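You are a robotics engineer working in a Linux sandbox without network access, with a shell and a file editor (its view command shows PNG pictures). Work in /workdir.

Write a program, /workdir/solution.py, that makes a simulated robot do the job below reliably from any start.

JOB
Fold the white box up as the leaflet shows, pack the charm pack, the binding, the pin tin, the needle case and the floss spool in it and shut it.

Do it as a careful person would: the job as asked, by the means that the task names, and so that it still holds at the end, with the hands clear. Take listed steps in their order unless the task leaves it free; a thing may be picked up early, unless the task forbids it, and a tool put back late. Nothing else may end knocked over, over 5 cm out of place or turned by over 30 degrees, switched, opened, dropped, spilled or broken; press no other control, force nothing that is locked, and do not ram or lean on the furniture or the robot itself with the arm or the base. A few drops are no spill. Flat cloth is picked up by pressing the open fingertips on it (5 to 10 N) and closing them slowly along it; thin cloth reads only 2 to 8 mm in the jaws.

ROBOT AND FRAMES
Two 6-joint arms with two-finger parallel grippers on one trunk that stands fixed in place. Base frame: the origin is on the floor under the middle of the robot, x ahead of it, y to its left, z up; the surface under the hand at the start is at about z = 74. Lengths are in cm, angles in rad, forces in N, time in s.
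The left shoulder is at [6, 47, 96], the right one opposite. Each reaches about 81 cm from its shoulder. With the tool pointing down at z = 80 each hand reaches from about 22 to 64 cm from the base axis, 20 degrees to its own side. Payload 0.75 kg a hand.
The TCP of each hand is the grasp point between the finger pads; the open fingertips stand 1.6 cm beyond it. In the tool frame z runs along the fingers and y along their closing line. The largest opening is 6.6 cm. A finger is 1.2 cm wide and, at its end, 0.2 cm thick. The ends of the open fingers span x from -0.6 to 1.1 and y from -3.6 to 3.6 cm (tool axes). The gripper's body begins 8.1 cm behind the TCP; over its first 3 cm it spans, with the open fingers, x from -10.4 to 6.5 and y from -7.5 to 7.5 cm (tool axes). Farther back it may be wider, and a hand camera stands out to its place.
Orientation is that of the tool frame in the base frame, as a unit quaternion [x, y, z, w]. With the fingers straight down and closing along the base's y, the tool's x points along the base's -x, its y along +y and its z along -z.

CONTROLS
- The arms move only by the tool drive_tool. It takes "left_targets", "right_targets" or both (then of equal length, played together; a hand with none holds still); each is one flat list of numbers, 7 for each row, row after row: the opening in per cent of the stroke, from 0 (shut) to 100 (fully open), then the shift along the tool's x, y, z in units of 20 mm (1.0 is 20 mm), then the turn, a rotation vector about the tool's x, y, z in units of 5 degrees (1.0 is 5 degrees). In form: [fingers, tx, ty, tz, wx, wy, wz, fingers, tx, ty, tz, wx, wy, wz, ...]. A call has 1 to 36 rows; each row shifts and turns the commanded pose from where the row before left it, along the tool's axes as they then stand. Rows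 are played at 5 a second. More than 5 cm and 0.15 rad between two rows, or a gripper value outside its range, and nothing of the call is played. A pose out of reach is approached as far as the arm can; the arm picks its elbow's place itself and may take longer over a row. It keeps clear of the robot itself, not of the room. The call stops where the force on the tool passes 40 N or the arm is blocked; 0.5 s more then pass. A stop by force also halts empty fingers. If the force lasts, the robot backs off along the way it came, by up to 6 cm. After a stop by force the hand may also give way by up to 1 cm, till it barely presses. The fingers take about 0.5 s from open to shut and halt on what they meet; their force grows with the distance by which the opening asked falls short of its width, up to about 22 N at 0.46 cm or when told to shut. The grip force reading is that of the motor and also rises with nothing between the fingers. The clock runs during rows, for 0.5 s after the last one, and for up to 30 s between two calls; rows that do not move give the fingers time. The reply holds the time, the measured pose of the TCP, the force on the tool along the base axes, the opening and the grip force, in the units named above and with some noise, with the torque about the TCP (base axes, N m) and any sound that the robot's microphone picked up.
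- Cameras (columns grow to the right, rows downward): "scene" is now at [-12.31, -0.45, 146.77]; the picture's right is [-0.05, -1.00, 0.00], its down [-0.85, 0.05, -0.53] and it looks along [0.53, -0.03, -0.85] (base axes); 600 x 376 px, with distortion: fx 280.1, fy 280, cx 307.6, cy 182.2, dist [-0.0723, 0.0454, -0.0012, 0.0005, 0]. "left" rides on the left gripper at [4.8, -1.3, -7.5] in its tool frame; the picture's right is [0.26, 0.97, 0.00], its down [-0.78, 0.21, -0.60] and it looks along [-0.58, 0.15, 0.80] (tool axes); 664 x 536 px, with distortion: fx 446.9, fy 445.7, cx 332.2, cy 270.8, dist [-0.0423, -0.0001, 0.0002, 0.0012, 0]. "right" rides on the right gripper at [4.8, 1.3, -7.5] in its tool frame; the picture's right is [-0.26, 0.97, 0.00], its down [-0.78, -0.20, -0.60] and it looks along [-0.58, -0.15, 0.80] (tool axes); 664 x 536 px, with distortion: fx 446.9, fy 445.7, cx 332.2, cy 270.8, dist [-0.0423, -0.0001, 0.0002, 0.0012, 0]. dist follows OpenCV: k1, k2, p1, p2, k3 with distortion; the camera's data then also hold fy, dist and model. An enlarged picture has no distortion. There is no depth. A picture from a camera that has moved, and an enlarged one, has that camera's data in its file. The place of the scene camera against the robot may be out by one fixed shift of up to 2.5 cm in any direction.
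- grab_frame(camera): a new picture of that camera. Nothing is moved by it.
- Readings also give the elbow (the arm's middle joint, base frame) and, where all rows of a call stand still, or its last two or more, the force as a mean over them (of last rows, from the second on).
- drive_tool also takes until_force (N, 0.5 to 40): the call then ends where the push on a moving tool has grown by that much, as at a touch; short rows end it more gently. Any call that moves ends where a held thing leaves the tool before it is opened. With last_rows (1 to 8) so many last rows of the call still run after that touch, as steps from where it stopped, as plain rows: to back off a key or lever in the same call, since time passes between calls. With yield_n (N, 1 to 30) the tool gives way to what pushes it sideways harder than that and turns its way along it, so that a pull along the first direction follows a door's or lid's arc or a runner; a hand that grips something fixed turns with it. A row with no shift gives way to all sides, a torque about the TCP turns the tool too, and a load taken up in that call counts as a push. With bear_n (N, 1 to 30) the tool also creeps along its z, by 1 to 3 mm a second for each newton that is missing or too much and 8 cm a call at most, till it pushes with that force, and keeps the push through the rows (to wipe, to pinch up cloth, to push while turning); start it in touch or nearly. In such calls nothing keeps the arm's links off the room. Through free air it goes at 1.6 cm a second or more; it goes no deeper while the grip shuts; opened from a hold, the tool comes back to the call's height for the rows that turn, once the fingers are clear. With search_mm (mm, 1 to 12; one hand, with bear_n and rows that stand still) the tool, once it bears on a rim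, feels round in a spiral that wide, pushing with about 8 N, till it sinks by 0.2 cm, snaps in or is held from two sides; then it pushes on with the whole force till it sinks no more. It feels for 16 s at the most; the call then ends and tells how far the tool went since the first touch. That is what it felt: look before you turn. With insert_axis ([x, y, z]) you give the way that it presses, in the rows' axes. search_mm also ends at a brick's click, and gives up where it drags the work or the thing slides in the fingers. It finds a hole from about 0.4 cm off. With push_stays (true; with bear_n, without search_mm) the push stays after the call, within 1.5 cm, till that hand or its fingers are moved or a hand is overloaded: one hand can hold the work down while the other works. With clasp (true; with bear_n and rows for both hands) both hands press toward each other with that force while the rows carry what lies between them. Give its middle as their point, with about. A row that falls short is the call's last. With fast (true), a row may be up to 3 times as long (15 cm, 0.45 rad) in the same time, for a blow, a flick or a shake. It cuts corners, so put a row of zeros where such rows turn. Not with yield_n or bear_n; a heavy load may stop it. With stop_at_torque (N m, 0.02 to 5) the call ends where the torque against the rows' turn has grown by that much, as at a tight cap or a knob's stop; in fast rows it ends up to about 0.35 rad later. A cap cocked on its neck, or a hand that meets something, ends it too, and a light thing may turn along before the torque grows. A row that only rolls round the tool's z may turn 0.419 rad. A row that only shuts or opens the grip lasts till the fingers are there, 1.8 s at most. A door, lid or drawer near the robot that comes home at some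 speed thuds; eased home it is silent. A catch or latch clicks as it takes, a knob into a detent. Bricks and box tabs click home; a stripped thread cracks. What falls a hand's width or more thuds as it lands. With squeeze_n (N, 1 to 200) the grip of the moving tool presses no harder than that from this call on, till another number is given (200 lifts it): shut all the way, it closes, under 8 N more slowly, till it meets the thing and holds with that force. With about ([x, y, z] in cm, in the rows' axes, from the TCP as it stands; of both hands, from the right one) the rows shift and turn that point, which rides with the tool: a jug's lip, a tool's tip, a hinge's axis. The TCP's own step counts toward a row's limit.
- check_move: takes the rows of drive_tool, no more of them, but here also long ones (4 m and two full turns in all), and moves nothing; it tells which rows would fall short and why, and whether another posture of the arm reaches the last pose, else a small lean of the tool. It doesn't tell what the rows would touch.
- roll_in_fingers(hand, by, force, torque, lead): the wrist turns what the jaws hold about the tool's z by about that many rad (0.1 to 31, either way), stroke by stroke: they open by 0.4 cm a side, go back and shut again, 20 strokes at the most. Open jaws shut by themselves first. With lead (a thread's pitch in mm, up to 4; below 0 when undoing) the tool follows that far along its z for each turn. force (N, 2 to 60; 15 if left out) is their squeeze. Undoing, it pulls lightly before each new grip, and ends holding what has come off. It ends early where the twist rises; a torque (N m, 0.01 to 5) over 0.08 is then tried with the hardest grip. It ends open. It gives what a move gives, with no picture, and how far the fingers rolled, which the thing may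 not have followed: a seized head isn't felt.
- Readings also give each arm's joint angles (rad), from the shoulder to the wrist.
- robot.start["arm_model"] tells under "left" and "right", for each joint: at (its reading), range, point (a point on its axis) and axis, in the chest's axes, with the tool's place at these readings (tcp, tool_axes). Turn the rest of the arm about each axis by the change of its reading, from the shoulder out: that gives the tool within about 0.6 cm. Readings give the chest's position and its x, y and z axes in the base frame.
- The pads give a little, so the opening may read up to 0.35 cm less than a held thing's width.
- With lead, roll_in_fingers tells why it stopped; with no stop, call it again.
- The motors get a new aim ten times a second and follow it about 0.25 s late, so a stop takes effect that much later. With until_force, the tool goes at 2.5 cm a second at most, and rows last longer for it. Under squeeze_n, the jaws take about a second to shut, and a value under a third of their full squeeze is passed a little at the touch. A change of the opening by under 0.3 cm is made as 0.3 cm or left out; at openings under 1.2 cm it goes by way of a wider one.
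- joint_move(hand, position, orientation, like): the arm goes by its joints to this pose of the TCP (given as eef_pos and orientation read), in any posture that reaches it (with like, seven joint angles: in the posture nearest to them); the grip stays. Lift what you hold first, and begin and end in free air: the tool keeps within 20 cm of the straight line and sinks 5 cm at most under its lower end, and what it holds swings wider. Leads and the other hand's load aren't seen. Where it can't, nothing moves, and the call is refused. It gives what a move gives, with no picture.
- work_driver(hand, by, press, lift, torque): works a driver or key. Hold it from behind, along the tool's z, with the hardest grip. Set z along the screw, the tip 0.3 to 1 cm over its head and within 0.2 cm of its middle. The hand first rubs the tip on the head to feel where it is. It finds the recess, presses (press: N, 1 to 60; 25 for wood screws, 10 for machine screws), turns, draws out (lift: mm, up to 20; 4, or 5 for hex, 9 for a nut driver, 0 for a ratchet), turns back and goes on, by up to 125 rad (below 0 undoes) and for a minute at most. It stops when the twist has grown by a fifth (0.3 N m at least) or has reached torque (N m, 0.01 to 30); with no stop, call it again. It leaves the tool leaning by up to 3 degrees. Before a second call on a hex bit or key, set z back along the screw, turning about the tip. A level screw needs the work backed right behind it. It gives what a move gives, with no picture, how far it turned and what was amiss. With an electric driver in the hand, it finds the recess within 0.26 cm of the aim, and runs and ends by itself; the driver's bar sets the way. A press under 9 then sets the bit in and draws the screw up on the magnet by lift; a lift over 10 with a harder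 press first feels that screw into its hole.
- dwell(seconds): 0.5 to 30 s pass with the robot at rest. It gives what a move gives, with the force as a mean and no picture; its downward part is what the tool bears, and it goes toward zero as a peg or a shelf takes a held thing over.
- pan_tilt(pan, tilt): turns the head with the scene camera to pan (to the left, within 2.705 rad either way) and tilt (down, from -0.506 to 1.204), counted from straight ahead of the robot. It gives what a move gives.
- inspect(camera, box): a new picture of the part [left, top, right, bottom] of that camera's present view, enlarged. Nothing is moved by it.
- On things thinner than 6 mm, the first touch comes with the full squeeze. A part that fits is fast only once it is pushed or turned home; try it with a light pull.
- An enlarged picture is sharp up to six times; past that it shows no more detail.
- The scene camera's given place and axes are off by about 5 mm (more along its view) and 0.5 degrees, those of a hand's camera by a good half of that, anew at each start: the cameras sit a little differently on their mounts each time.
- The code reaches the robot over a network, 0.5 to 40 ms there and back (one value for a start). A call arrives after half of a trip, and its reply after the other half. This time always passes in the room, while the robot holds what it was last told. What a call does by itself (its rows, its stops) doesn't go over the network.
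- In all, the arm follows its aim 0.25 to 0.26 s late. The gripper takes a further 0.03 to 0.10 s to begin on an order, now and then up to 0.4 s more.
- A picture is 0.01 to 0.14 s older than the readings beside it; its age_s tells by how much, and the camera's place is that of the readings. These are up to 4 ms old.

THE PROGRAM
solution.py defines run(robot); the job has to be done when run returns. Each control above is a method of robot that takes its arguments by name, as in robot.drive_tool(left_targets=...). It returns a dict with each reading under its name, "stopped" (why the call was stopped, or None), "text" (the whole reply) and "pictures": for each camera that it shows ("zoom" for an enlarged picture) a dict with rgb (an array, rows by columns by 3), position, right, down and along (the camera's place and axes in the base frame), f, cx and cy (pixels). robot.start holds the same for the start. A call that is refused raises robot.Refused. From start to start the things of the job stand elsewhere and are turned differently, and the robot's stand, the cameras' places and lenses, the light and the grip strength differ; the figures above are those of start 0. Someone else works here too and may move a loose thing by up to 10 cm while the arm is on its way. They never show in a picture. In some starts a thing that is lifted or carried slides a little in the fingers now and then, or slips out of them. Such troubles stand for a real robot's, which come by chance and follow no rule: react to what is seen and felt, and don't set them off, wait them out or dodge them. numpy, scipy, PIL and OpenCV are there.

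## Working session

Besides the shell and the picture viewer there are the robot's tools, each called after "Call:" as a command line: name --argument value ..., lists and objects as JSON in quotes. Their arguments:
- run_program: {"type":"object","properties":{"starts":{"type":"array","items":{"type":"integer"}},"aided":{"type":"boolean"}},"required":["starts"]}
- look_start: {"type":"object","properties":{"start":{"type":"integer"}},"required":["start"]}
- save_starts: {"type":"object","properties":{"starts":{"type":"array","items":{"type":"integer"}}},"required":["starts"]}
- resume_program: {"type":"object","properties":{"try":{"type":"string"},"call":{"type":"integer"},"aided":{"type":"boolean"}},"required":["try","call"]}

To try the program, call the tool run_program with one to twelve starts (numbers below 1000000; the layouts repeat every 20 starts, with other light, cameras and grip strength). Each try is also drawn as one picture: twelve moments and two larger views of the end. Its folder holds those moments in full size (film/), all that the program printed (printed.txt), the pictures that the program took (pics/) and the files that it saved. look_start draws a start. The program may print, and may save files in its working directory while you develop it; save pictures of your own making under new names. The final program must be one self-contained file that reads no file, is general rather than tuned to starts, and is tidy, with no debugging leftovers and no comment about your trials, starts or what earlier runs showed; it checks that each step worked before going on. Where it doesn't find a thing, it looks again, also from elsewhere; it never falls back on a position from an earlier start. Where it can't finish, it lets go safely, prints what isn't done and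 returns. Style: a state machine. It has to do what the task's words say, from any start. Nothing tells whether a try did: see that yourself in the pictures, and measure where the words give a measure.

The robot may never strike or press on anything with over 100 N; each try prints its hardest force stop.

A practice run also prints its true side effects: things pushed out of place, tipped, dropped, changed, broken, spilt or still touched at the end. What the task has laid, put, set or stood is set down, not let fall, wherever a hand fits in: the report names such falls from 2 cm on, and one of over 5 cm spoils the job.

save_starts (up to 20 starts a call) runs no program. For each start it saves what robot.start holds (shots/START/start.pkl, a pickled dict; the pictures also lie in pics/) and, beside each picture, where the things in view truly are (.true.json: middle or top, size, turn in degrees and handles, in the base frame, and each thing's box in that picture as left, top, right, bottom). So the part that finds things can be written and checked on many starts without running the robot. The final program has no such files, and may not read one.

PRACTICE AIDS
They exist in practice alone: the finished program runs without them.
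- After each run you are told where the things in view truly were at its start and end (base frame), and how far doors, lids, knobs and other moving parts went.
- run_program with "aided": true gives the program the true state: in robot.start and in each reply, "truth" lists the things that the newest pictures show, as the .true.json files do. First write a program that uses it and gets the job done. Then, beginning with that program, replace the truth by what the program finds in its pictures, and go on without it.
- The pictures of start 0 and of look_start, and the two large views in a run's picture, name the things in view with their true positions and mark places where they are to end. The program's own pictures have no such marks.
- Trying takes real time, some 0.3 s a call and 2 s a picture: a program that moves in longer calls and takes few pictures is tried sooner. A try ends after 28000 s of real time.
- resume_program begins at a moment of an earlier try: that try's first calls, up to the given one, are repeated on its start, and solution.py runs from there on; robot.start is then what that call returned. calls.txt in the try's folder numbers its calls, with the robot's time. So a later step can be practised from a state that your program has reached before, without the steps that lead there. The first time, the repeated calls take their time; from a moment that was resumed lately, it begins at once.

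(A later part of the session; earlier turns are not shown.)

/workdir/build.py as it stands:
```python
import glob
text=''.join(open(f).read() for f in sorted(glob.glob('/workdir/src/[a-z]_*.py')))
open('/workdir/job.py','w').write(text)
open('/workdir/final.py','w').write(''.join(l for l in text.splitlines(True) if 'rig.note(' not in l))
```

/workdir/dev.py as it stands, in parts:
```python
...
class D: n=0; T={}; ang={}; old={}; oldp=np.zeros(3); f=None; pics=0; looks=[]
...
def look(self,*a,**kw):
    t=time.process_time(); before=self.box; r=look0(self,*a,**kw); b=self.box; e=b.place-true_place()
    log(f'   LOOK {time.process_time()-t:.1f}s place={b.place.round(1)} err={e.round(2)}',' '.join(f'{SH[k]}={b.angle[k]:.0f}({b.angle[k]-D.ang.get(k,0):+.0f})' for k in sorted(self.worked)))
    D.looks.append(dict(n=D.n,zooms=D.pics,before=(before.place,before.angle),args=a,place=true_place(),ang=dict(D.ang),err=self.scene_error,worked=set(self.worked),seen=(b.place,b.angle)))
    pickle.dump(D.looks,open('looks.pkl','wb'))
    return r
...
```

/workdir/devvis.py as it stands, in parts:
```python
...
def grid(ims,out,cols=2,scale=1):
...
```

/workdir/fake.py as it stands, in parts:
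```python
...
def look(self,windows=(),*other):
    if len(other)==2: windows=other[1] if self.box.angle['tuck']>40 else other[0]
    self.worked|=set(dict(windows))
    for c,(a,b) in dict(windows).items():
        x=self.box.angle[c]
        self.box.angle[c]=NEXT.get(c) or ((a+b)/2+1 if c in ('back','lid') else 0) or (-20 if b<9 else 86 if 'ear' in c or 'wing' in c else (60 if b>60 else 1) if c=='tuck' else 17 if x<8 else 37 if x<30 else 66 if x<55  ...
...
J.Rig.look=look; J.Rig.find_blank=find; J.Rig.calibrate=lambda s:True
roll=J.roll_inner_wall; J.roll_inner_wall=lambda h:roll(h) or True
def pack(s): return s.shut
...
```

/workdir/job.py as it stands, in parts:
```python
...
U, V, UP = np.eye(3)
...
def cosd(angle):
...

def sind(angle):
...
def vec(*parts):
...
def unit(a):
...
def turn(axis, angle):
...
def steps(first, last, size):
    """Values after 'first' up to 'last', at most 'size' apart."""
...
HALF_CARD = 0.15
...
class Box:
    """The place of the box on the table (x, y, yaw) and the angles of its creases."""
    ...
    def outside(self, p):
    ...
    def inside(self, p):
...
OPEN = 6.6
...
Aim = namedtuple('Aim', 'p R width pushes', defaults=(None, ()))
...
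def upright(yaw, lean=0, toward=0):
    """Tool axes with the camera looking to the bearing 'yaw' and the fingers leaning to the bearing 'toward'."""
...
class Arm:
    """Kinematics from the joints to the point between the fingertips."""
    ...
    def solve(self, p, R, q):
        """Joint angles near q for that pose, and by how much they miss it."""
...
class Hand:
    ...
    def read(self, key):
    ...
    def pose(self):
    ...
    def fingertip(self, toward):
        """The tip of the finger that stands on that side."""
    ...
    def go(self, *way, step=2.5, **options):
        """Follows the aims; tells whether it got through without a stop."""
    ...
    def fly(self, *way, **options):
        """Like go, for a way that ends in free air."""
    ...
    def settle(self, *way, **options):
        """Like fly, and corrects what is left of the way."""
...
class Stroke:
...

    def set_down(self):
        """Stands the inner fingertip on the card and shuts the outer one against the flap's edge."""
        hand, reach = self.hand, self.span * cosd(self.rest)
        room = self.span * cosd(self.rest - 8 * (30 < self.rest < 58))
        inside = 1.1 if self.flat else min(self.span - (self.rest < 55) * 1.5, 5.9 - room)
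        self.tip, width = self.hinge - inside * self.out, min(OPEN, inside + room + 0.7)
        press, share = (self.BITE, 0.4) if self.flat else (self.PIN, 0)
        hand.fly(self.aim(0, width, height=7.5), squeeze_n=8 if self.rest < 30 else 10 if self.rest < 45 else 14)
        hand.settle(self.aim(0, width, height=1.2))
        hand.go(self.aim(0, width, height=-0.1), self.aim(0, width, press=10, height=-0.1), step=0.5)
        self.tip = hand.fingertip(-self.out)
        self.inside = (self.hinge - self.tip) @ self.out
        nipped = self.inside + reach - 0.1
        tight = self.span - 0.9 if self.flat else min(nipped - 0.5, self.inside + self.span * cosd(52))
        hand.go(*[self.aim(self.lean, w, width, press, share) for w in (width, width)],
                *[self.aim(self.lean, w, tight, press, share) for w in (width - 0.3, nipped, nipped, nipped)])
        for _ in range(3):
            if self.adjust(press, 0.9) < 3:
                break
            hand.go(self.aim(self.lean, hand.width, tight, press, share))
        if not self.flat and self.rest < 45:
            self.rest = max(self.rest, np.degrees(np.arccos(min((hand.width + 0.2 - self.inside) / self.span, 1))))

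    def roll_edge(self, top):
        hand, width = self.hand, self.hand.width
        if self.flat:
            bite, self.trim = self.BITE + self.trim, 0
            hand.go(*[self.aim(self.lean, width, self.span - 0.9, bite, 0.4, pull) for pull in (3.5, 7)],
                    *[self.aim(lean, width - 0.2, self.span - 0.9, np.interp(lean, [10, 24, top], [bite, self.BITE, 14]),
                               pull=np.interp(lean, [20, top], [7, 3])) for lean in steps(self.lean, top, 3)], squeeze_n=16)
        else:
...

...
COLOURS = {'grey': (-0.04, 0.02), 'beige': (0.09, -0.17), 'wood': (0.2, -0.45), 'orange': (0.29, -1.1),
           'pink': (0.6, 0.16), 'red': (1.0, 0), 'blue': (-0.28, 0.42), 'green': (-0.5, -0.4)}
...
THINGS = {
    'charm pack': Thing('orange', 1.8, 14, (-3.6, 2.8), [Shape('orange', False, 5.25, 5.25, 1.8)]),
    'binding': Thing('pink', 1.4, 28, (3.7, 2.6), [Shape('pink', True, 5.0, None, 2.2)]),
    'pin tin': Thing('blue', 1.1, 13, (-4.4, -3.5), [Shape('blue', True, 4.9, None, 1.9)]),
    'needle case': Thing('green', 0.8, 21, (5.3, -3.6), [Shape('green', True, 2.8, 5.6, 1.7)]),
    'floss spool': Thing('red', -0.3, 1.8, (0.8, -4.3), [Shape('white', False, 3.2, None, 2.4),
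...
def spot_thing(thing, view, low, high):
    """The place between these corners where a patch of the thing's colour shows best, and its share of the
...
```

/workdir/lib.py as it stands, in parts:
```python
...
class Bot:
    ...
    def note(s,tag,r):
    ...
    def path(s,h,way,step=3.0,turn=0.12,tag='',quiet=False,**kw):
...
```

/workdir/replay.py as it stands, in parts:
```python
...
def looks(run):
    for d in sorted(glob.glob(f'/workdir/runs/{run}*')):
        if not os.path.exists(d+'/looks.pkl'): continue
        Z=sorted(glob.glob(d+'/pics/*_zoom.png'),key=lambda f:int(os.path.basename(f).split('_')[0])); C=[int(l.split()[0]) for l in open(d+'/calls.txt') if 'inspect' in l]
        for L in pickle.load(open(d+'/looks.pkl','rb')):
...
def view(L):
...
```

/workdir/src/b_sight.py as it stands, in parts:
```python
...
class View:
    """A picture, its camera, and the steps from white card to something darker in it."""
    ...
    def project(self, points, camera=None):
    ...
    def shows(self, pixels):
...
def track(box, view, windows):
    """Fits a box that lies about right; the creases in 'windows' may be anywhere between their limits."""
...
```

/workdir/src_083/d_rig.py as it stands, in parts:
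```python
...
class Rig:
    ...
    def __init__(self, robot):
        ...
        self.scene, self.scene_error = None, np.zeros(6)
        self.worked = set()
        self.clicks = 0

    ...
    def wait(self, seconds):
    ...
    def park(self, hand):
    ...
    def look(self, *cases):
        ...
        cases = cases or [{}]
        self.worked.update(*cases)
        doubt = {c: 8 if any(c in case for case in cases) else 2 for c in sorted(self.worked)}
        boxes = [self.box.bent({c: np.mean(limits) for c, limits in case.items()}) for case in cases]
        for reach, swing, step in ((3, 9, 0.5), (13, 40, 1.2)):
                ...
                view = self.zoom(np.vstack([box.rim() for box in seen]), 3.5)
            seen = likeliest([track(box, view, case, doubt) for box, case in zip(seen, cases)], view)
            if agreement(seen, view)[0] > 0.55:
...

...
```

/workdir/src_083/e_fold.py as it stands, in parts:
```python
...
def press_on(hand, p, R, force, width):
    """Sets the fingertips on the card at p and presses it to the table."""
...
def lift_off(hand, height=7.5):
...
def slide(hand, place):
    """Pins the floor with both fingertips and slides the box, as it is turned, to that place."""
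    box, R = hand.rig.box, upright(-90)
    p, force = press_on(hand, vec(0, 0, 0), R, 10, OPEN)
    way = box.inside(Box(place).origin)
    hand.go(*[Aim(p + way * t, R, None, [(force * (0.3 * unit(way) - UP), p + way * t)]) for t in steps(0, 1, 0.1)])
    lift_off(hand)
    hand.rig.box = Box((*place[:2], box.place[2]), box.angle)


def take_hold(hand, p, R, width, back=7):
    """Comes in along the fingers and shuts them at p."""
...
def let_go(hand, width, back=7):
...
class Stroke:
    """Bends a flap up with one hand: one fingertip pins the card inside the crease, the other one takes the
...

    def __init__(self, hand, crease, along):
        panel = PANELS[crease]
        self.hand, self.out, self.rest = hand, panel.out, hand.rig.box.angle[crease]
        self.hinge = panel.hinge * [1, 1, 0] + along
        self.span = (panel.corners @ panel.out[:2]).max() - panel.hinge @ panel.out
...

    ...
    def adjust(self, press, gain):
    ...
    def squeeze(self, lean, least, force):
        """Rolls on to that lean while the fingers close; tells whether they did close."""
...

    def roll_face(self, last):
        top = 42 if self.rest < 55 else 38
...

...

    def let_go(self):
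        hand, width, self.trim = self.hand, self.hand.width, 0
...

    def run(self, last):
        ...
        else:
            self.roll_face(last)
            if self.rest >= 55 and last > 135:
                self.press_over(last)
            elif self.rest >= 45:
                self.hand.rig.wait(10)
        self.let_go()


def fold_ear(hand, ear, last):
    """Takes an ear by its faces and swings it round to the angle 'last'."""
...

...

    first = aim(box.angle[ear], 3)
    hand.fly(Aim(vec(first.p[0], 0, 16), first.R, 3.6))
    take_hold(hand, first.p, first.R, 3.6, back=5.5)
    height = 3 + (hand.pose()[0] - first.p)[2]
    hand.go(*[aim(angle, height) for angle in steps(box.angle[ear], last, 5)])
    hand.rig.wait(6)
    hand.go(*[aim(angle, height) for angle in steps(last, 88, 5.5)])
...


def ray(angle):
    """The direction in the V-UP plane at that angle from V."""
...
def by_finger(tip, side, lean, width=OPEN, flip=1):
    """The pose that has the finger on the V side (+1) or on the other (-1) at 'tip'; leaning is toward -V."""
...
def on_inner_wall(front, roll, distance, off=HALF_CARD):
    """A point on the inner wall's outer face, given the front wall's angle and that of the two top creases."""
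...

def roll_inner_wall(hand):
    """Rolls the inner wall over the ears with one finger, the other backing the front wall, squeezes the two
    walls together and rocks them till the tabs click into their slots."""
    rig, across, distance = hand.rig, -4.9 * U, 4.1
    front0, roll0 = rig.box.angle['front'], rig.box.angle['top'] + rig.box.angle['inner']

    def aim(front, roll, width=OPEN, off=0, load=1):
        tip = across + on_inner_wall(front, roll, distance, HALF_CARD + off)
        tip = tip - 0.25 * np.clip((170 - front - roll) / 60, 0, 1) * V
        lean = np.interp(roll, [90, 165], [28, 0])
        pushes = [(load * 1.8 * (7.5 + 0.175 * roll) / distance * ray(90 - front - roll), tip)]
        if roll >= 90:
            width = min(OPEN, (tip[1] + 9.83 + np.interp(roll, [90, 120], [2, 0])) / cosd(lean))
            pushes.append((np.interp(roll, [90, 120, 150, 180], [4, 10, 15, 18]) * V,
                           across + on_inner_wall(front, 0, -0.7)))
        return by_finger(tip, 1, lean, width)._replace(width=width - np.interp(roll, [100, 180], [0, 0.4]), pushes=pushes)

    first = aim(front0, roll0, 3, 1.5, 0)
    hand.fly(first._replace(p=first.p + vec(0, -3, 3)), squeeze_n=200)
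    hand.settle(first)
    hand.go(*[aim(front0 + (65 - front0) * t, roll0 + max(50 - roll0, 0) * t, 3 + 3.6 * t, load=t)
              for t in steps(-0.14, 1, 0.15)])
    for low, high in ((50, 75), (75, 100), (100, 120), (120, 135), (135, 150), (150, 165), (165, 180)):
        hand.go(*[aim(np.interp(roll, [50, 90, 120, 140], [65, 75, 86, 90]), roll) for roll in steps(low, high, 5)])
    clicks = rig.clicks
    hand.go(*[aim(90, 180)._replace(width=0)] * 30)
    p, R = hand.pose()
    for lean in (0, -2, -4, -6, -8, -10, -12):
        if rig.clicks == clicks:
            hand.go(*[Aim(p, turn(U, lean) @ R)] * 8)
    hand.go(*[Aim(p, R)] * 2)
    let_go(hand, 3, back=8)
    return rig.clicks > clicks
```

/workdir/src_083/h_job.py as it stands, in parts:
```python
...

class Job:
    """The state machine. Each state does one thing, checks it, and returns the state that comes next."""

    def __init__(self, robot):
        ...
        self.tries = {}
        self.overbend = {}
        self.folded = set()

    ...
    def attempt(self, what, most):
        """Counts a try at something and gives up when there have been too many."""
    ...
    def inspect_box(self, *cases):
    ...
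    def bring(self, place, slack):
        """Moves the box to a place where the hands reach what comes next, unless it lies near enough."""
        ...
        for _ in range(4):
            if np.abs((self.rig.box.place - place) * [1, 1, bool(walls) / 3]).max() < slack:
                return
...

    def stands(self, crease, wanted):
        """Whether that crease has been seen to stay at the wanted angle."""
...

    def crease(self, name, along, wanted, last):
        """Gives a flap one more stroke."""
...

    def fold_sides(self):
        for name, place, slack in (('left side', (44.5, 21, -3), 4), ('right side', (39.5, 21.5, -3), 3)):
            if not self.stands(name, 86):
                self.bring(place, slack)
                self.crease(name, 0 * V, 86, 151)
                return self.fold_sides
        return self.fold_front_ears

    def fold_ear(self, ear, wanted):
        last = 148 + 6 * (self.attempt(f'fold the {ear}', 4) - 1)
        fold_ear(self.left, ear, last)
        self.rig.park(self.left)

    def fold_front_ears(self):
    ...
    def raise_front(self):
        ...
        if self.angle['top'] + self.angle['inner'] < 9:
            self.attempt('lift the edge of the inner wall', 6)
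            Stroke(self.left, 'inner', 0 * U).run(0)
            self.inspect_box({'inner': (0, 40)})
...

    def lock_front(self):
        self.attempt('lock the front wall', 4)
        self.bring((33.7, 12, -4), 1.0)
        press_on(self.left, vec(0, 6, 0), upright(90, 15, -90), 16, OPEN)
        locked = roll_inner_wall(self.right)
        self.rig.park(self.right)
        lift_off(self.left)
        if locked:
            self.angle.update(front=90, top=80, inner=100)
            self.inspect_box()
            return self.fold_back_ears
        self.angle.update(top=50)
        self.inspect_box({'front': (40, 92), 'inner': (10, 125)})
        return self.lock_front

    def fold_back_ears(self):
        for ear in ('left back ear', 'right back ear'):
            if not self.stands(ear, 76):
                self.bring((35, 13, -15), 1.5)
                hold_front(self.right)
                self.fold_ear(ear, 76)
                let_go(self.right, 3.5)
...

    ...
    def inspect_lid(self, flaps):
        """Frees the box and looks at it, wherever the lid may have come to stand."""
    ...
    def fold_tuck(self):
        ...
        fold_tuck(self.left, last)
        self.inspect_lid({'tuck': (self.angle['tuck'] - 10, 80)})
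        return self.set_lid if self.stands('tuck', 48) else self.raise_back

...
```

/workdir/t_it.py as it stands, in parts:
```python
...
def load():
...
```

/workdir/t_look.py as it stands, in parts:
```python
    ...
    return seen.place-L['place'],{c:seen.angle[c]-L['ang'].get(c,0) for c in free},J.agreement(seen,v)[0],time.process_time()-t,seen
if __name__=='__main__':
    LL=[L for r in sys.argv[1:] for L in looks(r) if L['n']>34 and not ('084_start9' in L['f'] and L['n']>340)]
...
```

View /workdir/v/a.png

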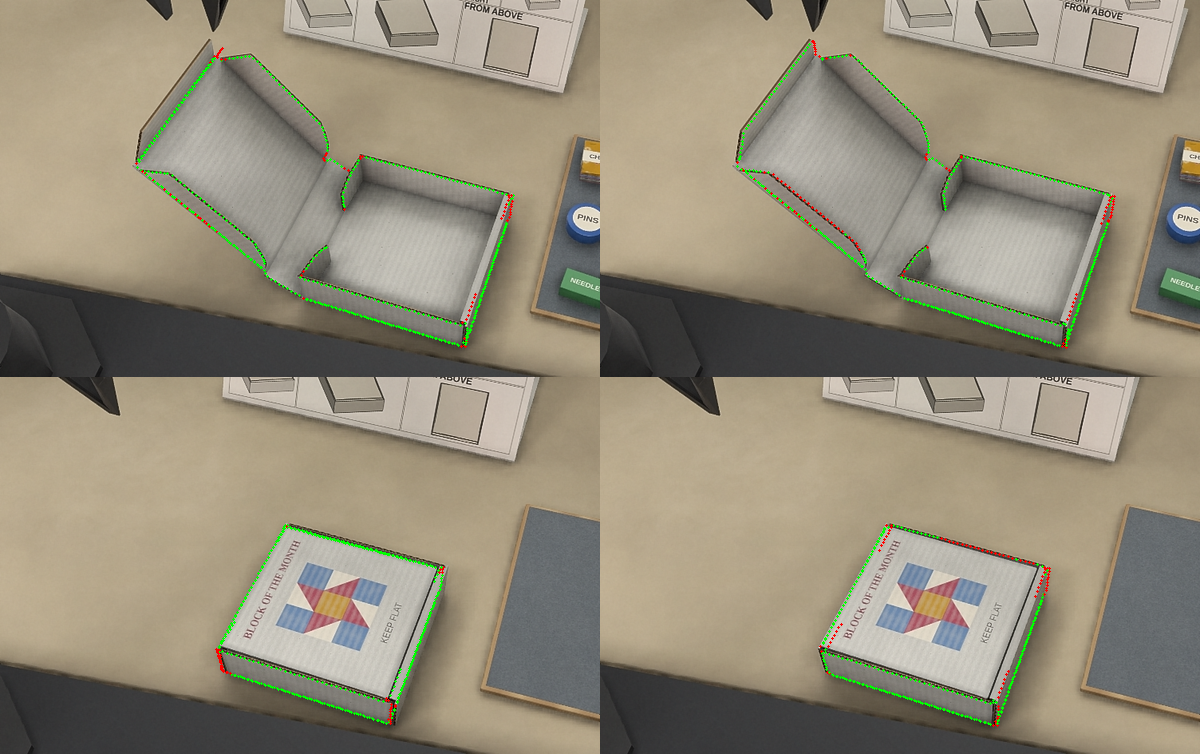

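```bash
cd /workdir; python3 - <<'E'
import pickle, numpy as np, job as J
from job import *
np.set_printoptions(precision=2,suppress=True)
st=pickle.load(open('shots/0/start.pkl','rb'))
A={h:Arm(st['arm_model'][h],np.array([0,0,96.])) for h in ('left','right')}
print('right pin: min lean that reaches with 1.5 cm spare at z=0 and z=7.5 (toward 90 / 70)')
for y in (9,11,13,15,17):
    row=[]
    for x in (32,35,38,41,44):
        r=[]
        for tw in (87,):
            for lean in range(0,61,5):
                if all(A['right'].solve(vec(x,y+1.5,74+z),upright(87,lean,tw),A['right'].home)[1]<0.05 for z in (0,7.5)): break
            r.append(lean)
        row.append(r[0])
    print(y,row)
print('left upright reach')
for y in (16,19,22,25):
    print(y,[int(A['left'].solve(vec(x,y,74+10),upright(-90),A['left'].home)[1]<0.05) for x in (44,47,50,53,56,59)])
E
for s in 0 1 2 3 4 5 6 7 8 9 10 11 12 13 14 15 16 17 18 19; do python3 - <<E
import pickle; st=pickle.load(open('/workdir/shots/$s/start.pkl','rb')); print(st['chest position'],end=' ')
E
done
```

```text
right pin: min lean that reaches with 1.5 cm spare at z=0 and z=7.5 (toward 90 / 70)
9 [10, 15, 20, 30, 35]
11 [20, 20, 30, 35, 45]
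13 [25, 30, 35, 45, 60]
15 [30, 35, 45, 60, 60]
17 [40, 45, 60, 60, 60]
left upright reach
16 [1, 1, 1, 1, 1, 0]
19 [1, 1, 1, 1, 1, 0]
22 [1, 1, 1, 1, 1, 1]
25 [1, 1, 1, 1, 1, 1]
[0.01, 0.01, 95.99] [-0.02, -0.0, 96.02] [-0.01, -0.0, 96.0] [0.01, -0.02, 95.99] [0.0, 0.0, 96.01] [-0.0, -0.02, 96.0] [0.0, -0.01, 96.01] [-0.01, -0.0, 96.0] [0.0, 0.01, 96.01] [0.01, 0.0, 96.0] [-0.0, 0.0, 96.0] [0.02, -0.0, 96.0] [-0.0, -0.01, 96.01] [0.01, 0.01, 96.0] [-0.0, -0.0, 96.0] [0.01, -0.01, 96.0] [-0.01, 0.0, 96.0] [-0.03, 0.0, 96.0] [0.01, 0.0, 96.01] [0.0, 0.0, 95.99] 
```

```bash
cd /workdir; python3 show.py 084_start3 35 78 | grep -v -E "lift_off|let_go|carry|take_hold" | sed 's/set_down/sd/;s/roll_edge/re/' | cut -c1-130; python3 show.py 084_start6 35 43 | sed 's/set_down/sd/;s/roll_edge/re/' | cut -c1-130;  python3 show.py 084_start9 143 153 | sed 's/set_down/sd/;s/roll_edge/re/' | cut -c1-130
```

```text
##### 084_start3
[35] sd l p=[-11.4 -0.1 7.6] e=[-0.1 -0.1 0.1] F=[-2 9 1] w=6.6 g=0 | 
[36] sd l p=[-11.3 -0.2 1.1] e=[0. -0.2 -0.1] F=[0 -3 3] w=6.6 g=0 | 
[37] sd l p=[-11.3 -0.1 0.3] e=[0.1 -0.1 0.4] F=[0 0 25] w=6.58 g=0 | 
[38] sd l p=[-10.9 -0.1 0.2] e=[0. -0. -0.] F=[-2 5 19] w=5.82 g=6 | 
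[39] sd l p=[-10.9 -0.1 0.2] e=[-0. -0. -0.] F=[-1 2 22] w=5.82 g=6 | 
[40] re l p=[-7.6 0.4 1.5] e=[2.5 0.5 -0.7] F=[-2 -2 18] w=3.68 g=0 | box[44.6 23.9 19.9] 
 LOOK 0.3s place=[44. 23.5 20.4] err=[0.4 0.25 0.9] Ls=0(-0)
== fold_sides @45
[46] sd l p=[-10.9 -0.2 7.6] e=[0.5 -0.2 0.1] F=[-2 7 2] w=6.55 g=0 | 
[47] sd l p=[-11.5 0.1 1.1] e=[-0.1 0.1 -0.1] F=[2 -1 2] w=6.55 g=0 | 
[48] sd l p=[-11.3 -0.2 0.3] e=[0. -0.2 0.4] F=[-4 10 22] w=6.53 g=0 | box[43.7 23. 19.7] 
[49] sd l p=[-11. -0.2 0.2] e=[-0.1 0. 0.] F=[-2 5 19] w=5.66 g=6 | 
[50] sd l p=[-11. -0.2 0.2] e=[-0.1 0. 0.] F=[0 0 24] w=5.66 g=7 | 
[51] re l p=[-10.7 -0.1 0.2] e=[-0.6 0.1 -1.9] F=[0 1 -1] w=6.39 g=1 STOP in row 3 (left hand): the force on the tool passed its l
 LOOK 0.3s place=[44.3 23.3 19.8] err=[0.38 0.3 0.7] Ls=0(-0)
== fold_sides @56
[57] sd l p=[-11.4 0.2 7.8] e=[-0.1 0.2 0.3] F=[-3 7 1] w=6.58 g=0 | 
[58] sd l p=[-11.4 -0.2 1.3] e=[-0. -0.2 0.1] F=[-1 -1 3] w=6.58 g=0 | 
[59] sd l p=[-11.4 -0. 0.3] e=[-0. -0. 0.4] F=[-3 4 21] w=6.55 g=0 | 
[60] sd l p=[-11.1 -0. 0.2] e=[-0.1 0. -0.] F=[-3 2 20] w=5.73 g=6 | 
[61] sd l p=[-11. -0. 0.2] e=[-0.1 0. 0.] F=[-3 4 23] w=5.73 g=7 | 
[62] re l p=[-7.7 0.6 1.5] e=[2.4 0.7 -0.7] F=[-2 -3 18] w=3.68 g=0 | box[46.5 24. 15.6] 
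 LOOK 0.3s place=[45.9 23.6 16.5] err=[0.41 0.29 0.69] Ls=-0(-0)
== fold_sides @67
[68] sd l p=[-11. -0. 8.1] e=[0.4 -0. 0.6] F=[-3 7 0] w=6.55 g=0 | 
[69] sd l p=[-11.5 -0. 0.9] e=[-0.1 -0. -0.3] F=[1 -2 3] w=6.55 g=0 | 
[70] sd l p=[-11.4 -0.2 1.1] e=[-0.1 -0.2 -0.1] F=[-2 2 -3] w=6.55 g=0 | 
[71] sd l p=[-11.5 -0.1 0.3] e=[-0.1 -0.1 0.4] F=[-2 3 23] w=6.53 g=0 | 
[72] sd l p=[-11.3 -0.1 0.2] e=[-0.2 0. 0.] F=[-5 5 23] w=5.59 g=7 | box[45.3 23.2 15.7] 
[73] re l p=[-8.4 1. 1.5] e=[1.8 1.1 -0.6] F=[-7 2 22] w=3.63 g=0 | box[47.7 24.5 12.4] Ls=6 Fw=1 
 LOOK 0.3s place=[46.9 24.6 16.6] err=[0.42 0.36 0.75] Ls=6(-1)
== fold_sides @78
##### 084_start6
[35] sd l p=[-11.4 0.3 7.3] e=[-0. 0.3 -0.2] F=[-5 5 1] w=6.6 g=0 | 
[36] sd l p=[-11.3 -0. 1.2] e=[0. -0. -0.] F=[2 -1 4] w=6.6 g=0 | 
[37] sd l p=[-11.4 -0. 0.3] e=[-0. -0. 0.4] F=[-3 6 23] w=6.53 g=0 | 
[38] sd l p=[-11.1 -0. 0.2] e=[-0.1 -0. 0.] F=[-7 6 23] w=5.81 g=8 | 
[39] re l p=[-8.9 0.4 1.9] e=[1.3 0.4 -0.3] F=[-9 1 23] w=4.36 g=10 | box[46.9 20.7 -2.7] Ls=41 
[40] let_go l p=[-9.8 0.4 2.2] e=[1. 0.4 -0.] F=[8 -4 10] w=6.47 g=0 | Ls=15 
[41] let_go l p=[-11.1 0.1 0.5] e=[0.3 0.2 0.] F=[7 -3 -2] w=6.6 g=0 | box[46.2 20.8 -2.1] 
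[42] lift_off l p=[-11.1 0.1 7.2] e=[-0. -0.1 -0.3] F=[0 1 -5] w=6.6 g=0 | 
##### 084_start9
[143] sd l p=[11.3 0.6 7.5] e=[-0.1 0.6 0.] F=[-9 6 1] w=6.59 g=0 | 
[144] sd l p=[11.3 -0.3 1.2] e=[-0. -0.3 -0.] F=[1 0 2] w=6.59 g=0 | 
[145] sd l p=[11.3 -0.2 1.1] e=[-0. -0.2 -0.1] F=[5 -3 -2] w=6.59 g=0 | 
[146] sd l p=[11.4 0. 0.3] e=[0. 0. 0.4] F=[-3 1 20] w=6.59 g=1 | 
[147] sd l p=[11.2 0. 0.2] e=[0.2 0. 0.1] F=[8 -5 17] w=5.83 g=7 | box[39.6 21.4 -3.8] 
[148] sd l p=[11.2 0. 0.2] e=[0.2 0. 0.1] F=[-1 0 24] w=5.83 g=7 | 
[149] re l p=[9.1 -0.1 1.7] e=[-1.1 -0.2 -0.5] F=[-6 4 21] w=4.0 g=0 | box[38.3 20.9 -1.7] Rs=4 
[150] let_go l p=[10.4 -0.2 2.3] e=[-0.4 -0.2 0.1] F=[-8 3 9] w=6.55 g=0 | box[38.5 20.9 -1.7] 
[151] let_go l p=[11.5 0.1 0.5] e=[0.1 0.1 0.1] F=[-10 5 3] w=6.59 g=0 | box[38.7 20.9 -1.2] 
[152] lift_off l p=[11.4 0.3 7.1] e=[-0.1 0.2 -0.4] F=[1 -1 -4] w=6.59 g=0 | 
```

```bash
cd /workdir; for d in runs/079_* runs/084_*; do echo -n "$d: "; grep -B12 "click" $d/log.txt | grep -c "roll_inner_wall:$(grep 'click' $d/log.txt | head -1 | sed 's/.*wall:\([0-9]*\).*/\1/')" | tr '\n' ' '; grep click $d/log.txt | cut -c25-130; done; grep -n -A3 "^== fold_sides @34" runs/079*/log.txt | grep -c x; python3 show.py 079 | grep fold_sides | cut -c1-420
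```

```text
runs/079_start0: 5 08 r p=[-5.5 -9.5  0.8] e=[ 0.1 -0.   0. ] F=[ -6 -20   4] w=1.02 g=22 heard: click, click | box[34.2 11.6
runs/079_start2: 5 08 r p=[-5.5 -8.5  1.2] e=[ 0.1  0.  -0.1] F=[ -7 -21   4] w=0.97 g=22 heard: click, click | box[33.3 12.6
runs/079_start4: 2 08 r p=[-5.7 -8.8  1.3] e=[-0.   0.1 -0. ] F=[ -5 -14   2] w=0.87 g=17 heard: click, click | Bw=0 Wt=80 Iw
runs/079_start5: 6 08 r p=[-5.5 -9.2  1.8] e=[ 0.1 -0.   0.4] F=[ -6 -20   4] w=0.98 g=33 heard: click, click | box[34.1 12.4
runs/084_start1: 5 08 r p=[-5.4 -8.7  1.1] e=[0.3 0.2 0. ] F=[ -6 -24   3] w=1.03 g=25 heard: click, click | box[33.7 13.1 -2
runs/084_start3: 6 08 r p=[-5.6 -8.8  1.6] e=[ 0.1 -0.2  0. ] F=[ -7 -19   3] w=0.99 g=23 heard: click, click | box[33.2 12.5
runs/084_start6: 7 08 r p=[-5.1 -9.7  1.2] e=[ 0.2 -0.1  0.4] F=[ -6 -21   7] w=1.22 g=21 heard: click, click | box[34.1 12.3
runs/084_start7: 5 08 r p=[-5.6 -8.9  0.9] e=[ 0.2  0.  -0.1] F=[ -5 -18   4] w=1.01 g=24 heard: click, click | box[33.3 12.6
runs/084_start8: 7 08 r p=[-5.4 -9.   1.1] e=[0.3 0.1 0.3] F=[ -6 -22   7] w=1.19 g=33 heard: click, click | box[34.5 12.8 -3
runs/084_start9: 0 16
fold_sides: @34 Ls16(-1) E-0.1,0.5,1.0 @45 Ls32(-1)^69 @55 Ls70(+0)^137 @69 [bent 164 first 146 radius 2.7] LB-4(+0) LF-4(+0) Ls83(-1)^143 @92 [bent 162 first 146 radius 3.1] @115 mv [bent 163 first 147 radius 3.2] LB-31(+0)^-9 LF-30(-1)^-9 Ls93(-1)^156 @146 mv Ls90(-1) Rs10(-1) @164 Rs19(-2)^53 @175 Rs34(-5)^73 @185 Rs71(+2)^136 @200 !204F [bent 153 first 143 radius 3.0] RB-17(+0)^-8 RF-17(+0)^-8 Rs89(+1)^150 @224
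fold_sides: @34 E0.2,0.2,1.0 @44 Ls10(-1) @54 !61F Ls18(-1)^45 @66 Ls34(-1)^72 @76 LB-5(+0) LF-6(+0) Ls85(-1)^142 @92 [bent 164 first 146 radius 3.1] @115 mv [bent 164 first 148 radius 3.2] LB-36(+0)^-13 LF-36(-1)^-13 Ls94(-1)^158 @145 mv Ls89(-1) Rs7(-1) @164 Rs18(-2)^50 @175 Rs32(-4)^69 @187 Rs71(+2)^136 @205 [bent 153 first 144 radius 2.9] Rs83(+1)^141 @232 mv [bent 157 first 147 radius 3.0] RB-15(+0)^-4 RF-15(+0)
fold_sides: @34 E0.1,-0.1,-0.2 @45 Ls14(-1)^39 @55 Ls27(-1)^62 @66 Ls38(+0)^80 @76 Ls82(-1)^139 @90 mv [bent 162 first 146 radius 3.2] LB-38(-1)^-6 LF-37(+0)^-6 Ls95(-1)^159 @120 mv Ls90(-1) Rs8(-1) @138 Rs17(-1)^49 @150 Rs31(-4)^68 @161 Rs40(+10)^84 @173 mv Rs83(+2)^140 @196 [bent 158 first 144 radius 3.0] @220 mv [bent 165 first 145 radius 3.0] RB-40(-2)^-3 RF-40(+0)^-3 Rs96(+1)^161 @251
fold_sides: @34 Ls14(-1)^40 E-0.1,0.3,0.7 @44 Ls28(-1)^62 @55 Ls38(+0)^81 @67 Ls69(-1)^138 @80 [bent 153 first 141 radius 2.5] LB-14(+0) LF-14(+0) Ls89(-2)^148 @104 mv Rs5(-1) @128 Rs16(-2)^48 @139 Rs28(-4)^65 @151 mv !167H !168H !169H Rs61(+5)^118 @174 [bent 157 first 139 radius 2.6] RB-27(+0)^-3 RF-26(+0)^-3 Rs92(+1)^155 @197
```

```bash
cd /workdir; python3 - <<'E'
s=open('src/e_fold.py').read()
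def sub(s,a,b):
    assert s.count(a)==1,(s.count(a),a); return s.replace(a,b)
old=s[s.index('    def roll_face(self, last):'):s.index('    def let_go(self):')]
new='''    def width_for(self, angle, lean):
        """The opening at which the outer fingertip, on the flap's back, bends it to that angle."""
        normal = vec(sind(angle), -cosd(angle))
        return (HALF_CARD - normal @ [-self.inside, HALF_CARD]) / (normal @ [cosd(lean), sind(lean)])

    def roll_face(self):
        top = 43
        least = self.width_for(134, top)
        for lean in steps(0, top, 15):
            self.adjust(self.PIN + 3 * lean / top, 0.5)
            self.squeeze(lean, least, 10 if self.rest < 45 and lean < 35 else 14)
        for _ in range(6):
            if self.hand.width < least + 0.25 or not self.squeeze(top, least, 14):
                break

    def press_over(self, last):
        """Shuts the fingers till the flap is bent to the angle 'last'. Rolling back a little eases the joints."""
        hand, top, width = self.hand, self.lean, self.hand.width
        goal, self.lean, self.trim = self.width_for(last, 36), 36, 0
        for t in steps(0, 1, 0.34):
            opening = width + (goal - width) * t
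            hand.go(*[self.aim(top + (self.lean - top) * t, opening, opening - 0.25, 24, 0.5)] * 4, squeeze_n=200)
        hand.rig.note(f'goal {goal:.2f} inside {self.inside:.2f} tip {(hand.fingertip(-self.out) - self.tip).round(2)}')
        hand.rig.wait(15)

'''
s=s.replace(old,new)
s=sub(s,'''            self.roll_face(last)
            if self.rest >= 55 and last > 135:
                self.press_over(last)
            elif self.rest >= 45:
                self.hand.rig.wait(10)
''','''            self.roll_face()
            if self.rest >= 55:
                self.press_over(last)
''')
s=sub(s,'''    """Pins the floor with both fingertips and slides the box, as it is turned, to that place."""
    box, R = hand.rig.box, upright(-90)
    p, force = press_on(hand, vec(0, 0, 0), R, 10, OPEN)
    way = box.inside(Box(place).origin)
    hand.go(*[Aim(p + way * t, R, None, [(force * (0.3 * unit(way) - UP), p + way * t)]) for t in steps(0, 1, 0.1)])
    lift_off(hand)
    hand.rig.box = Box((*place[:2], box.place[2]), box.angle)
''','''    """Pins the floor with both fingertips and slides the box to that place."""
    box = hand.rig.box
    p, force = press_on(hand, vec(0, 0, 0), upright(-90), 10, OPEN)
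    way, yaw = box.inside(Box(place).origin), place[2] - box.place[2]
    hand.go(*[Aim(p + way * t, upright(yaw * t - 90), None, [(force * (0.2 * unit(way) - UP), p + way * t)])
              for t in steps(0, 1, 0.07)])
    lift_off(hand)
    hand.rig.box = Box(place, box.angle)
''')
# lock
old=s[s.index('def roll_inner_wall(hand):'):]
new='''def roll_inner_wall(hand):
    """Rolls the inner wall over the ears with one finger, the other backing the front wall, and squeezes the two
    walls together."""
    angle, across = hand.rig.box.angle, -4.9 * U
    front0, roll0 = angle['front'], angle['top'] + angle['inner']

    def aim(front, roll, width=OPEN, distance=4.1, off=0, load=1):
        tip = across + on_inner_wall(front, roll, distance, HALF_CARD + off)
        tip = tip - 0.25 * np.clip((170 - front - roll) / 60, 0, 1) * V
        lean = np.interp(roll, [90, 165], [28, 0])
        pushes = [(load * 1.8 * (7.5 + 0.175 * roll) / distance * ray(90 - front - roll), tip)]
        if roll >= 90:
            width = min(OPEN, (tip[1] + 9.83 + np.interp(roll, [90, 120], [2, 0])) / cosd(lean))
            pushes.append((load * np.interp(roll, [90, 120, 150, 180], [4, 10, 15, 18]) * V,
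                           across + on_inner_wall(front, 0, -0.7)))
        return by_finger(tip, 1, lean, width)._replace(width=width - np.interp(roll, [100, 180], [0, 0.4]), pushes=pushes)

    def front_at(roll):
        return np.interp(roll, [50, 90, 120, 140], [65, 75, 86, 90])

    first, roll1 = aim(front0, roll0, 3, 3.1, 1.5, 0), max(roll0, 50)
    hand.fly(first._replace(p=first.p + vec(0, -3, 4)), squeeze_n=200)
    hand.settle(first)
    hand.go(*[aim(front0 + (front_at(roll1) - front0) * t, roll0 + (roll1 - roll0) * t, 3 + 3.6 * t, 3.1 + 0.8 * t, load=t)
              for t in steps(-0.14, 1, 0.15)])
    for rolls in np.array_split(steps(roll1, 180, 5), 7):
        hand.go(*[aim(front_at(roll), roll) for roll in rolls])
    hand.go(*[aim(90, 180)._replace(width=0)] * 30)


def rock_front(hand, clicks):
    """Rocks the double wall that the hand holds till its tabs click into their slots; tells whether they did.
    'clicks' is the count of clicks that had been heard before."""
    p, R = hand.pose()
    for lean in range(0, -19, -2):
        if hand.rig.clicks == clicks:
            hand.go(*[Aim(p, turn(U, lean) @ R)] * 8)
    hand.go(*[Aim(p, R)] * 2)
    let_go(hand, 3, back=8)
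    return hand.rig.clicks > clicks
'''
s=s.replace(old,new)
s=sub(s,'''    first = aim(box.angle[ear], 3)
    hand.fly(Aim(vec(first.p[0], 0, 16), first.R, 3.6))
    take_hold(hand, first.p, first.R, 3.6, back=5.5)
    height = 3 + (hand.pose()[0] - first.p)[2]
    hand.go(*[aim(angle, height) for angle in steps(box.angle[ear], last, 5)])
''','''    start = max(box.angle[ear], -20)
    first, width = aim(start, 3), 3.6 + 0.13 * (start - box.angle[ear])
    hand.fly(Aim(vec(first.p[0], 0, 16), first.R, width))
    take_hold(hand, first.p, first.R, width, back=5.5)
    height = 3 + (hand.pose()[0] - first.p)[2]
    hand.go(*[aim(angle, height) for angle in steps(start, last, 5)])
''')
open('src/e_fold.py','w').write(s)

s=open('src/d_rig.py').read()
s=sub(s,"        self.worked = set()\n","")
s=sub(s,'''        self.worked.update(*cases)
        doubt = {c: 8 if any(c in case for case in cases) else 2 for c in sorted(self.worked)}
''','')
s=sub(s,"track(box, view, case, doubt)","track(box, view, case)")
open('src/d_rig.py','w').write(s)

s=open('src/h_job.py').read()
s=sub(s,"* [1, 1, bool(walls) / 3]","* [1, 1, 1 / 3]")
old=s[s.index('    def crease(self, name'):s.index('    def fold_ear(self')]
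new='''    def fold_sides(self):
        for side, place, slack in (('left side', (44.5, 21, -5), 3), ('right side', (39.5, 21.5, -3), 2.5)):
            if not self.stands(side, 86):
                self.attempt(f'fold the {side}', 15)
                self.bring(place, slack)
                before = self.angle[side]
                Stroke(self.left, side).run(151 + 3 * self.attempt(f'set the {side}', 8) if before >= 55 else 151)
                ears = {side.replace('side', ear): (-55, 5) for ear in ('front ear', 'back ear') if before > 30}
                self.inspect_box({side: (max(before - 6, 0), before + 45 if before < 28 else 112), **ears})
                return self.fold_sides
        return self.fold_front_ears

'''
s=s.replace(old,new)
s=sub(s,"        self.overbend = {}\n","")
s=sub(s,"Stroke(self.left, 'inner', 0 * U).run(0)","Stroke(self.left, 'inner').run(0)")
s=sub(s,"self.attempt('lift the edge of the inner wall', 6)","self.attempt('lift the edge of the inner wall', 9)")
old=s[s.index('    def lock_front(self'):s.index('    def fold_back_ears(self')]
new='''    def lock_front(self):
        self.attempt('lock the front wall', 5)
        self.bring((33.7, 12, -4), 1.0)
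        clicks = self.rig.clicks
        press_on(self.left, vec(0, 6, 0), upright(90, 15, -90), 16, OPEN)
        if self.angle['top'] + self.angle['inner'] < 150:
            roll_inner_wall(self.right)
        else:
            take_hold(self.right, vec(-5.7, -9.3, 1), upright(0), 3.5)
        locked = rock_front(self.right, clicks)
        self.rig.park(self.right)
        lift_off(self.left)
        if locked:
            self.angle.update(LOCKED)
            self.inspect_box()
            return self.fold_back_ears
        self.inspect_box(*[{'front': front, 'top': top, 'inner': inner} for front, top, inner in (
            ((20, 70), (-2, 8), (5, 45)), ((45, 80), (25, 60), (20, 70)), ((85, 91), (62, 78), (100, 112)))])
        return self.raise_front

'''
s=s.replace(old,new)
s=sub(s,"class Job:",'''LOCKED = {'front': 90, 'top': 80, 'inner': 100,
          **dict.fromkeys(('left side', 'right side', 'left front ear', 'right front ear'), 90)}


class Job:''')
s=sub(s,"self.inspect_lid({'tuck': (self.angle['tuck'] - 10, 80)})","self.inspect_lid({'tuck': (self.angle['tuck'] - 10, 0.6 * last - 6)})")
open('src/h_job.py','w').write(s)
s=open('src/e_fold.py').read()
s=sub(s,"def __init__(self, hand, crease, along):","def __init__(self, hand, crease):")
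s=sub(s,"panel.hinge * [1, 1, 0] + along","panel.hinge * [1, 1, 0]")
open('src/e_fold.py','w').write(s)

s=open('dev.py').read()
s=s.replace("for k in sorted(self.worked)","for k in sorted(b.angle) if abs(b.angle[k])>0.5 or abs(D.ang.get(k,0))>2").replace("worked=set(self.worked),","")
open('dev.py','w').write(s)
s=open('fake.py').read()
s=s.replace("    self.worked|=set(dict(windows))\n","").replace("roll=J.roll_inner_wall; J.roll_inner_wall=lambda h:roll(h) or True","rock=J.rock_front; J.rock_front=lambda h,c:rock(h,c) or True")
open('fake.py','w').write(s)
E
python3 build.py; python3 fake.py 2>&1 | tail -30 | cut -c1-160
```

```text
   IK miss [28.4  2.2 75.2] 0.95 [ 1.18  1.22  0.48 -0.1   1.71  1.25]
[268] rock_front:997 r p=[ -4.7 -10.3   1.3] e=[-0.  -0.2  0.1] F=[ 0  0 15] w=0.0 g=0 | 
   IK miss [28.4  2.2 75.2] 5.38 [ 1.19  1.22  0.34 -0.11  1.81  1.24]
[269] rock_front:997 r p=[-4.3 -9.2  5.2] e=[0.3 1.  4. ] F=[0 0 0] w=0.0 g=0 | 
None 447 [0. 0. 0.] 
sim time 889.5000000000006
```

```bash
cd /workdir; cat > t_col.py <<'E'
from replay import *
def tint(v,pts):
    lv=np.log(cv2.GaussianBlur(v.rgb.astype(np.float32),(0,0),1)+4); t=lv[...,::2]-lv[...,1:2]
    px=v.project(pts); ok=v.shows(px); px=px[ok].astype(int)
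    return np.median(t[px[:,1],px[:,0]],0),np.median(v.rgb[px[:,1],px[:,0]],0)
import json
for s in range(20):
    st=pickle.load(open(f'shots/{s}/start.pkl','rb')); out=f'{s:2d}'
    T={t['name']:t for f in glob.glob(f'shots/{s}/pics/*.true.json') for t in (lambda j:j if isinstance(j,list) else j.get('things',j))(json.load(open(f)))}
    c=T['white box']; b=J.Box((*c['centre'][:2],c['yaw'])); g=np.array([(u,v,0.3) for u in range(-8,9,2) for v in range(-12,30,2)])
    for cam in ('scene','left'):
        try: t,rgb=tint(J.View(st['pictures'][cam]),b.outside(g)); out+=f' {cam} {t} {rgb.max():.0f}'
        except Exception as e: out+=' -'
    print(out)
E
python3 t_col.py 2>&1 | grep -v Warn | cut -c1-90 | paste - - 
```

```text
 0 scene [ 0.05 -0.07] 194 left [ 0.03 -0.06] 178	 1 scene [ 0.01 -0.05] 144 left [-0.02 -0.03] 159
 2 scene [ 0.02 -0.05] 167 left [ 0.04 -0.07] 170	 3 scene [ 0.08 -0.09] 246 left [ 0.05 -0.07] 246
 4 scene [ 0.02 -0.05] 225 left [ 0.02 -0.04] 212	 5 scene [ 0.03 -0.06] 204 left [ 0.04 -0.05] 143
 6 scene [ 0.   -0.06] 133 left [-0.   -0.05] 176	 7 scene [ 0.05 -0.06] 176 left [-0.   -0.04] 193
 8 scene [-0.06  0.  ] 157 left [ 0.   -0.05] 155	 9 scene [ 0.02 -0.04] 188 left [ 0.02 -0.05] 185
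10 scene [ 0.02 -0.07] 243 left [ 0.01 -0.07] 241	11 scene [ 0.01 -0.04] 237 left [ 0.   -0.06] 186
12 scene [ 0.04 -0.06] 244 left [ 0.02 -0.05] 250	13 scene [ 0.08 -0.1 ] 187 left [ 0.03 -0.1 ] 170
14 scene [-0.03 -0.03] 192 left [-0.04 -0.02] 208	15 scene [ 0.01 -0.04] 154 left [ 0.04 -0.07] 171
16 scene [-0.   -0.01] 183 left [ 0.   -0.02] 197	17 scene [ 0.02 -0.01] 196 left [ 0.03 -0.05] 213
18 scene [ 0.05 -0.06] 179 left [ 0.05 -0.06] 171	19 scene [-0.01 -0.03] 169 left [ 0.   -0.02] 168
```

```bash
cd /workdir; sed -i 's/for lean in range(0, -19, -2):/for lean in range(0, -15, -2):/' src/e_fold.py; sed -i 's/self.bring((33.7, 12, -4), 1.0)/self.bring((33.7, 11.5, -4), 1.0)/' src/h_job.py; python3 build.py
cat > t_find.py <<'E'
from replay import *
import re
def packviews(run):
    for d in sorted(glob.glob(f'/workdir/runs/{run}*')):
        Z=sorted(glob.glob(d+'/pics/*_zoom.png'),key=lambda f:int(os.path.basename(f).split('_')[0]))
        N=[int(n) for n in re.findall(r'== pack @(\d+)',open(d+'/log.txt').read())]
        LL=list(looks(os.path.basename(d)))
        for n in N:
            L=min((L for L in LL if L['n']>n),key=lambda L:L['n'],default=None)
            if L and Z.index(L['f'])+1<len(Z): yield d,view(dict(L,f=Z[Z.index(L['f'])+1]))
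if __name__=='__main__':
  VV=[x for r in sys.argv[1:] for x in packviews(r)]
  for blue in [(-0.28,0.42),(-0.2,0.3),(-0.17,0.26)]:
    J.COLOURS['blue']=blue; res={}
    for d,v in VV:
        for n,t in J.THINGS.items():
            p,s=J.spot_thing(t,v,(22,-32),(62,24))
            if n=='pin tin' or blue[0]==-0.2:
                w=J.View.__new__(J.View); w.__dict__=dict(v.__dict__); w.rgb=v.rgb.copy(); c=v.project(np.r_[p,75.5]).astype(int); cv2.circle(w.rgb,tuple(int(x) for x in c),34,(128,128,128),-1)
                res.setdefault(n,[]).append((s,J.spot_thing(t,w,(22,-32),(62,24))[1]))
    for n,r in res.items(): r=np.array(r); print(blue,n,len(r),np.sort(r[:,0])[[0,4,8,-1]],'false',r[:,1].max().round(2))
E
python3 t_find.py 079 083 084
```

```text
(-0.28, 0.42) pin tin 52 [0.32 0.55 0.57 1.11] false 0.0
(-0.2, 0.3) charm pack 52 [0.96 0.99 1.01 1.08] false 0.0
(-0.2, 0.3) binding 52 [0.9  0.91 0.93 1.02] false 0.35
(-0.2, 0.3) pin tin 52 [0.48 0.7  0.71 1.25] false 0.0
(-0.2, 0.3) needle case 52 [0.31 0.82 0.83 1.04] false 0.0
(-0.2, 0.3) floss spool 52 [0.42 0.7  0.93 1.3 ] false 0.6
(-0.17, 0.26) pin tin 52 [0.52 0.74 0.76 1.31] false 0.0
```

```bash
cd /workdir; cat > /tmp/t.py <<'E'
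import sys; sys.path.insert(0,'/workdir')
from t_find import *
VV=[x for r in ('079','083','084') for x in packviews(r)]
J.COLOURS['blue']=(-0.18,0.28); ims=[]
def mark(v,p): im=v.rgb.copy(); cv2.circle(im,tuple(int(x) for x in v.project(np.r_[p,75.])),25,(255,255,0),1); return im
for n in ('needle case','floss spool'):
    R=[J.spot_thing(J.THINGS[n],v,(22,-32),(62,24)) for d,v in VV]; i=np.argmin([r[1] for r in R]); print(n,VV[i][0],R[i]); ims.append(mark(VV[i][1],R[i][0]))
F=[]
for (d,v),(p,s) in zip(VV,R):
    w=J.View.__new__(J.View); w.__dict__=dict(v.__dict__); w.rgb=v.rgb.copy(); c=v.project(np.r_[p,75.5]).astype(int); cv2.circle(w.rgb,tuple(int(x) for x in c),34,(128,128,128),-1)
    F.append(J.spot_thing(J.THINGS[n],w,(22,-32),(62,24)))
i=np.argmax([f[1] for f in F]); print(VV[i][0],F[i],np.sort([f[1] for f in F])[::-6]); ims.append(mark(VV[i][1],F[i][0]))
R=[J.spot_thing(J.THINGS['pin tin'],v,(22,-32),(62,24)) for d,v in VV]; i=np.argmin([r[1] for r in R]); ims.append(mark(VV[i][1],R[i][0])); print(VV[i][0],R[i])
grid(ims,'/workdir/v/a.png')
E
python3 /tmp/t.py
```

```text
needle case /workdir/runs/079_start4 (array([38.  ,  9.25]), np.float32(0.307919))
floss spool /workdir/runs/079_start5 (array([34.  , 10.25]), np.float32(0.41673118))
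/workdir/runs/084_start3 (array([ 57.25, -29.  ]), np.float32(0.5995564)) [0.6  0.54 0.34 0.31 0.03 0.   0.   0.   0.  ]
/workdir/runs/084_start3 (array([27.25, 10.  ]), np.float32(0.5009731))
```

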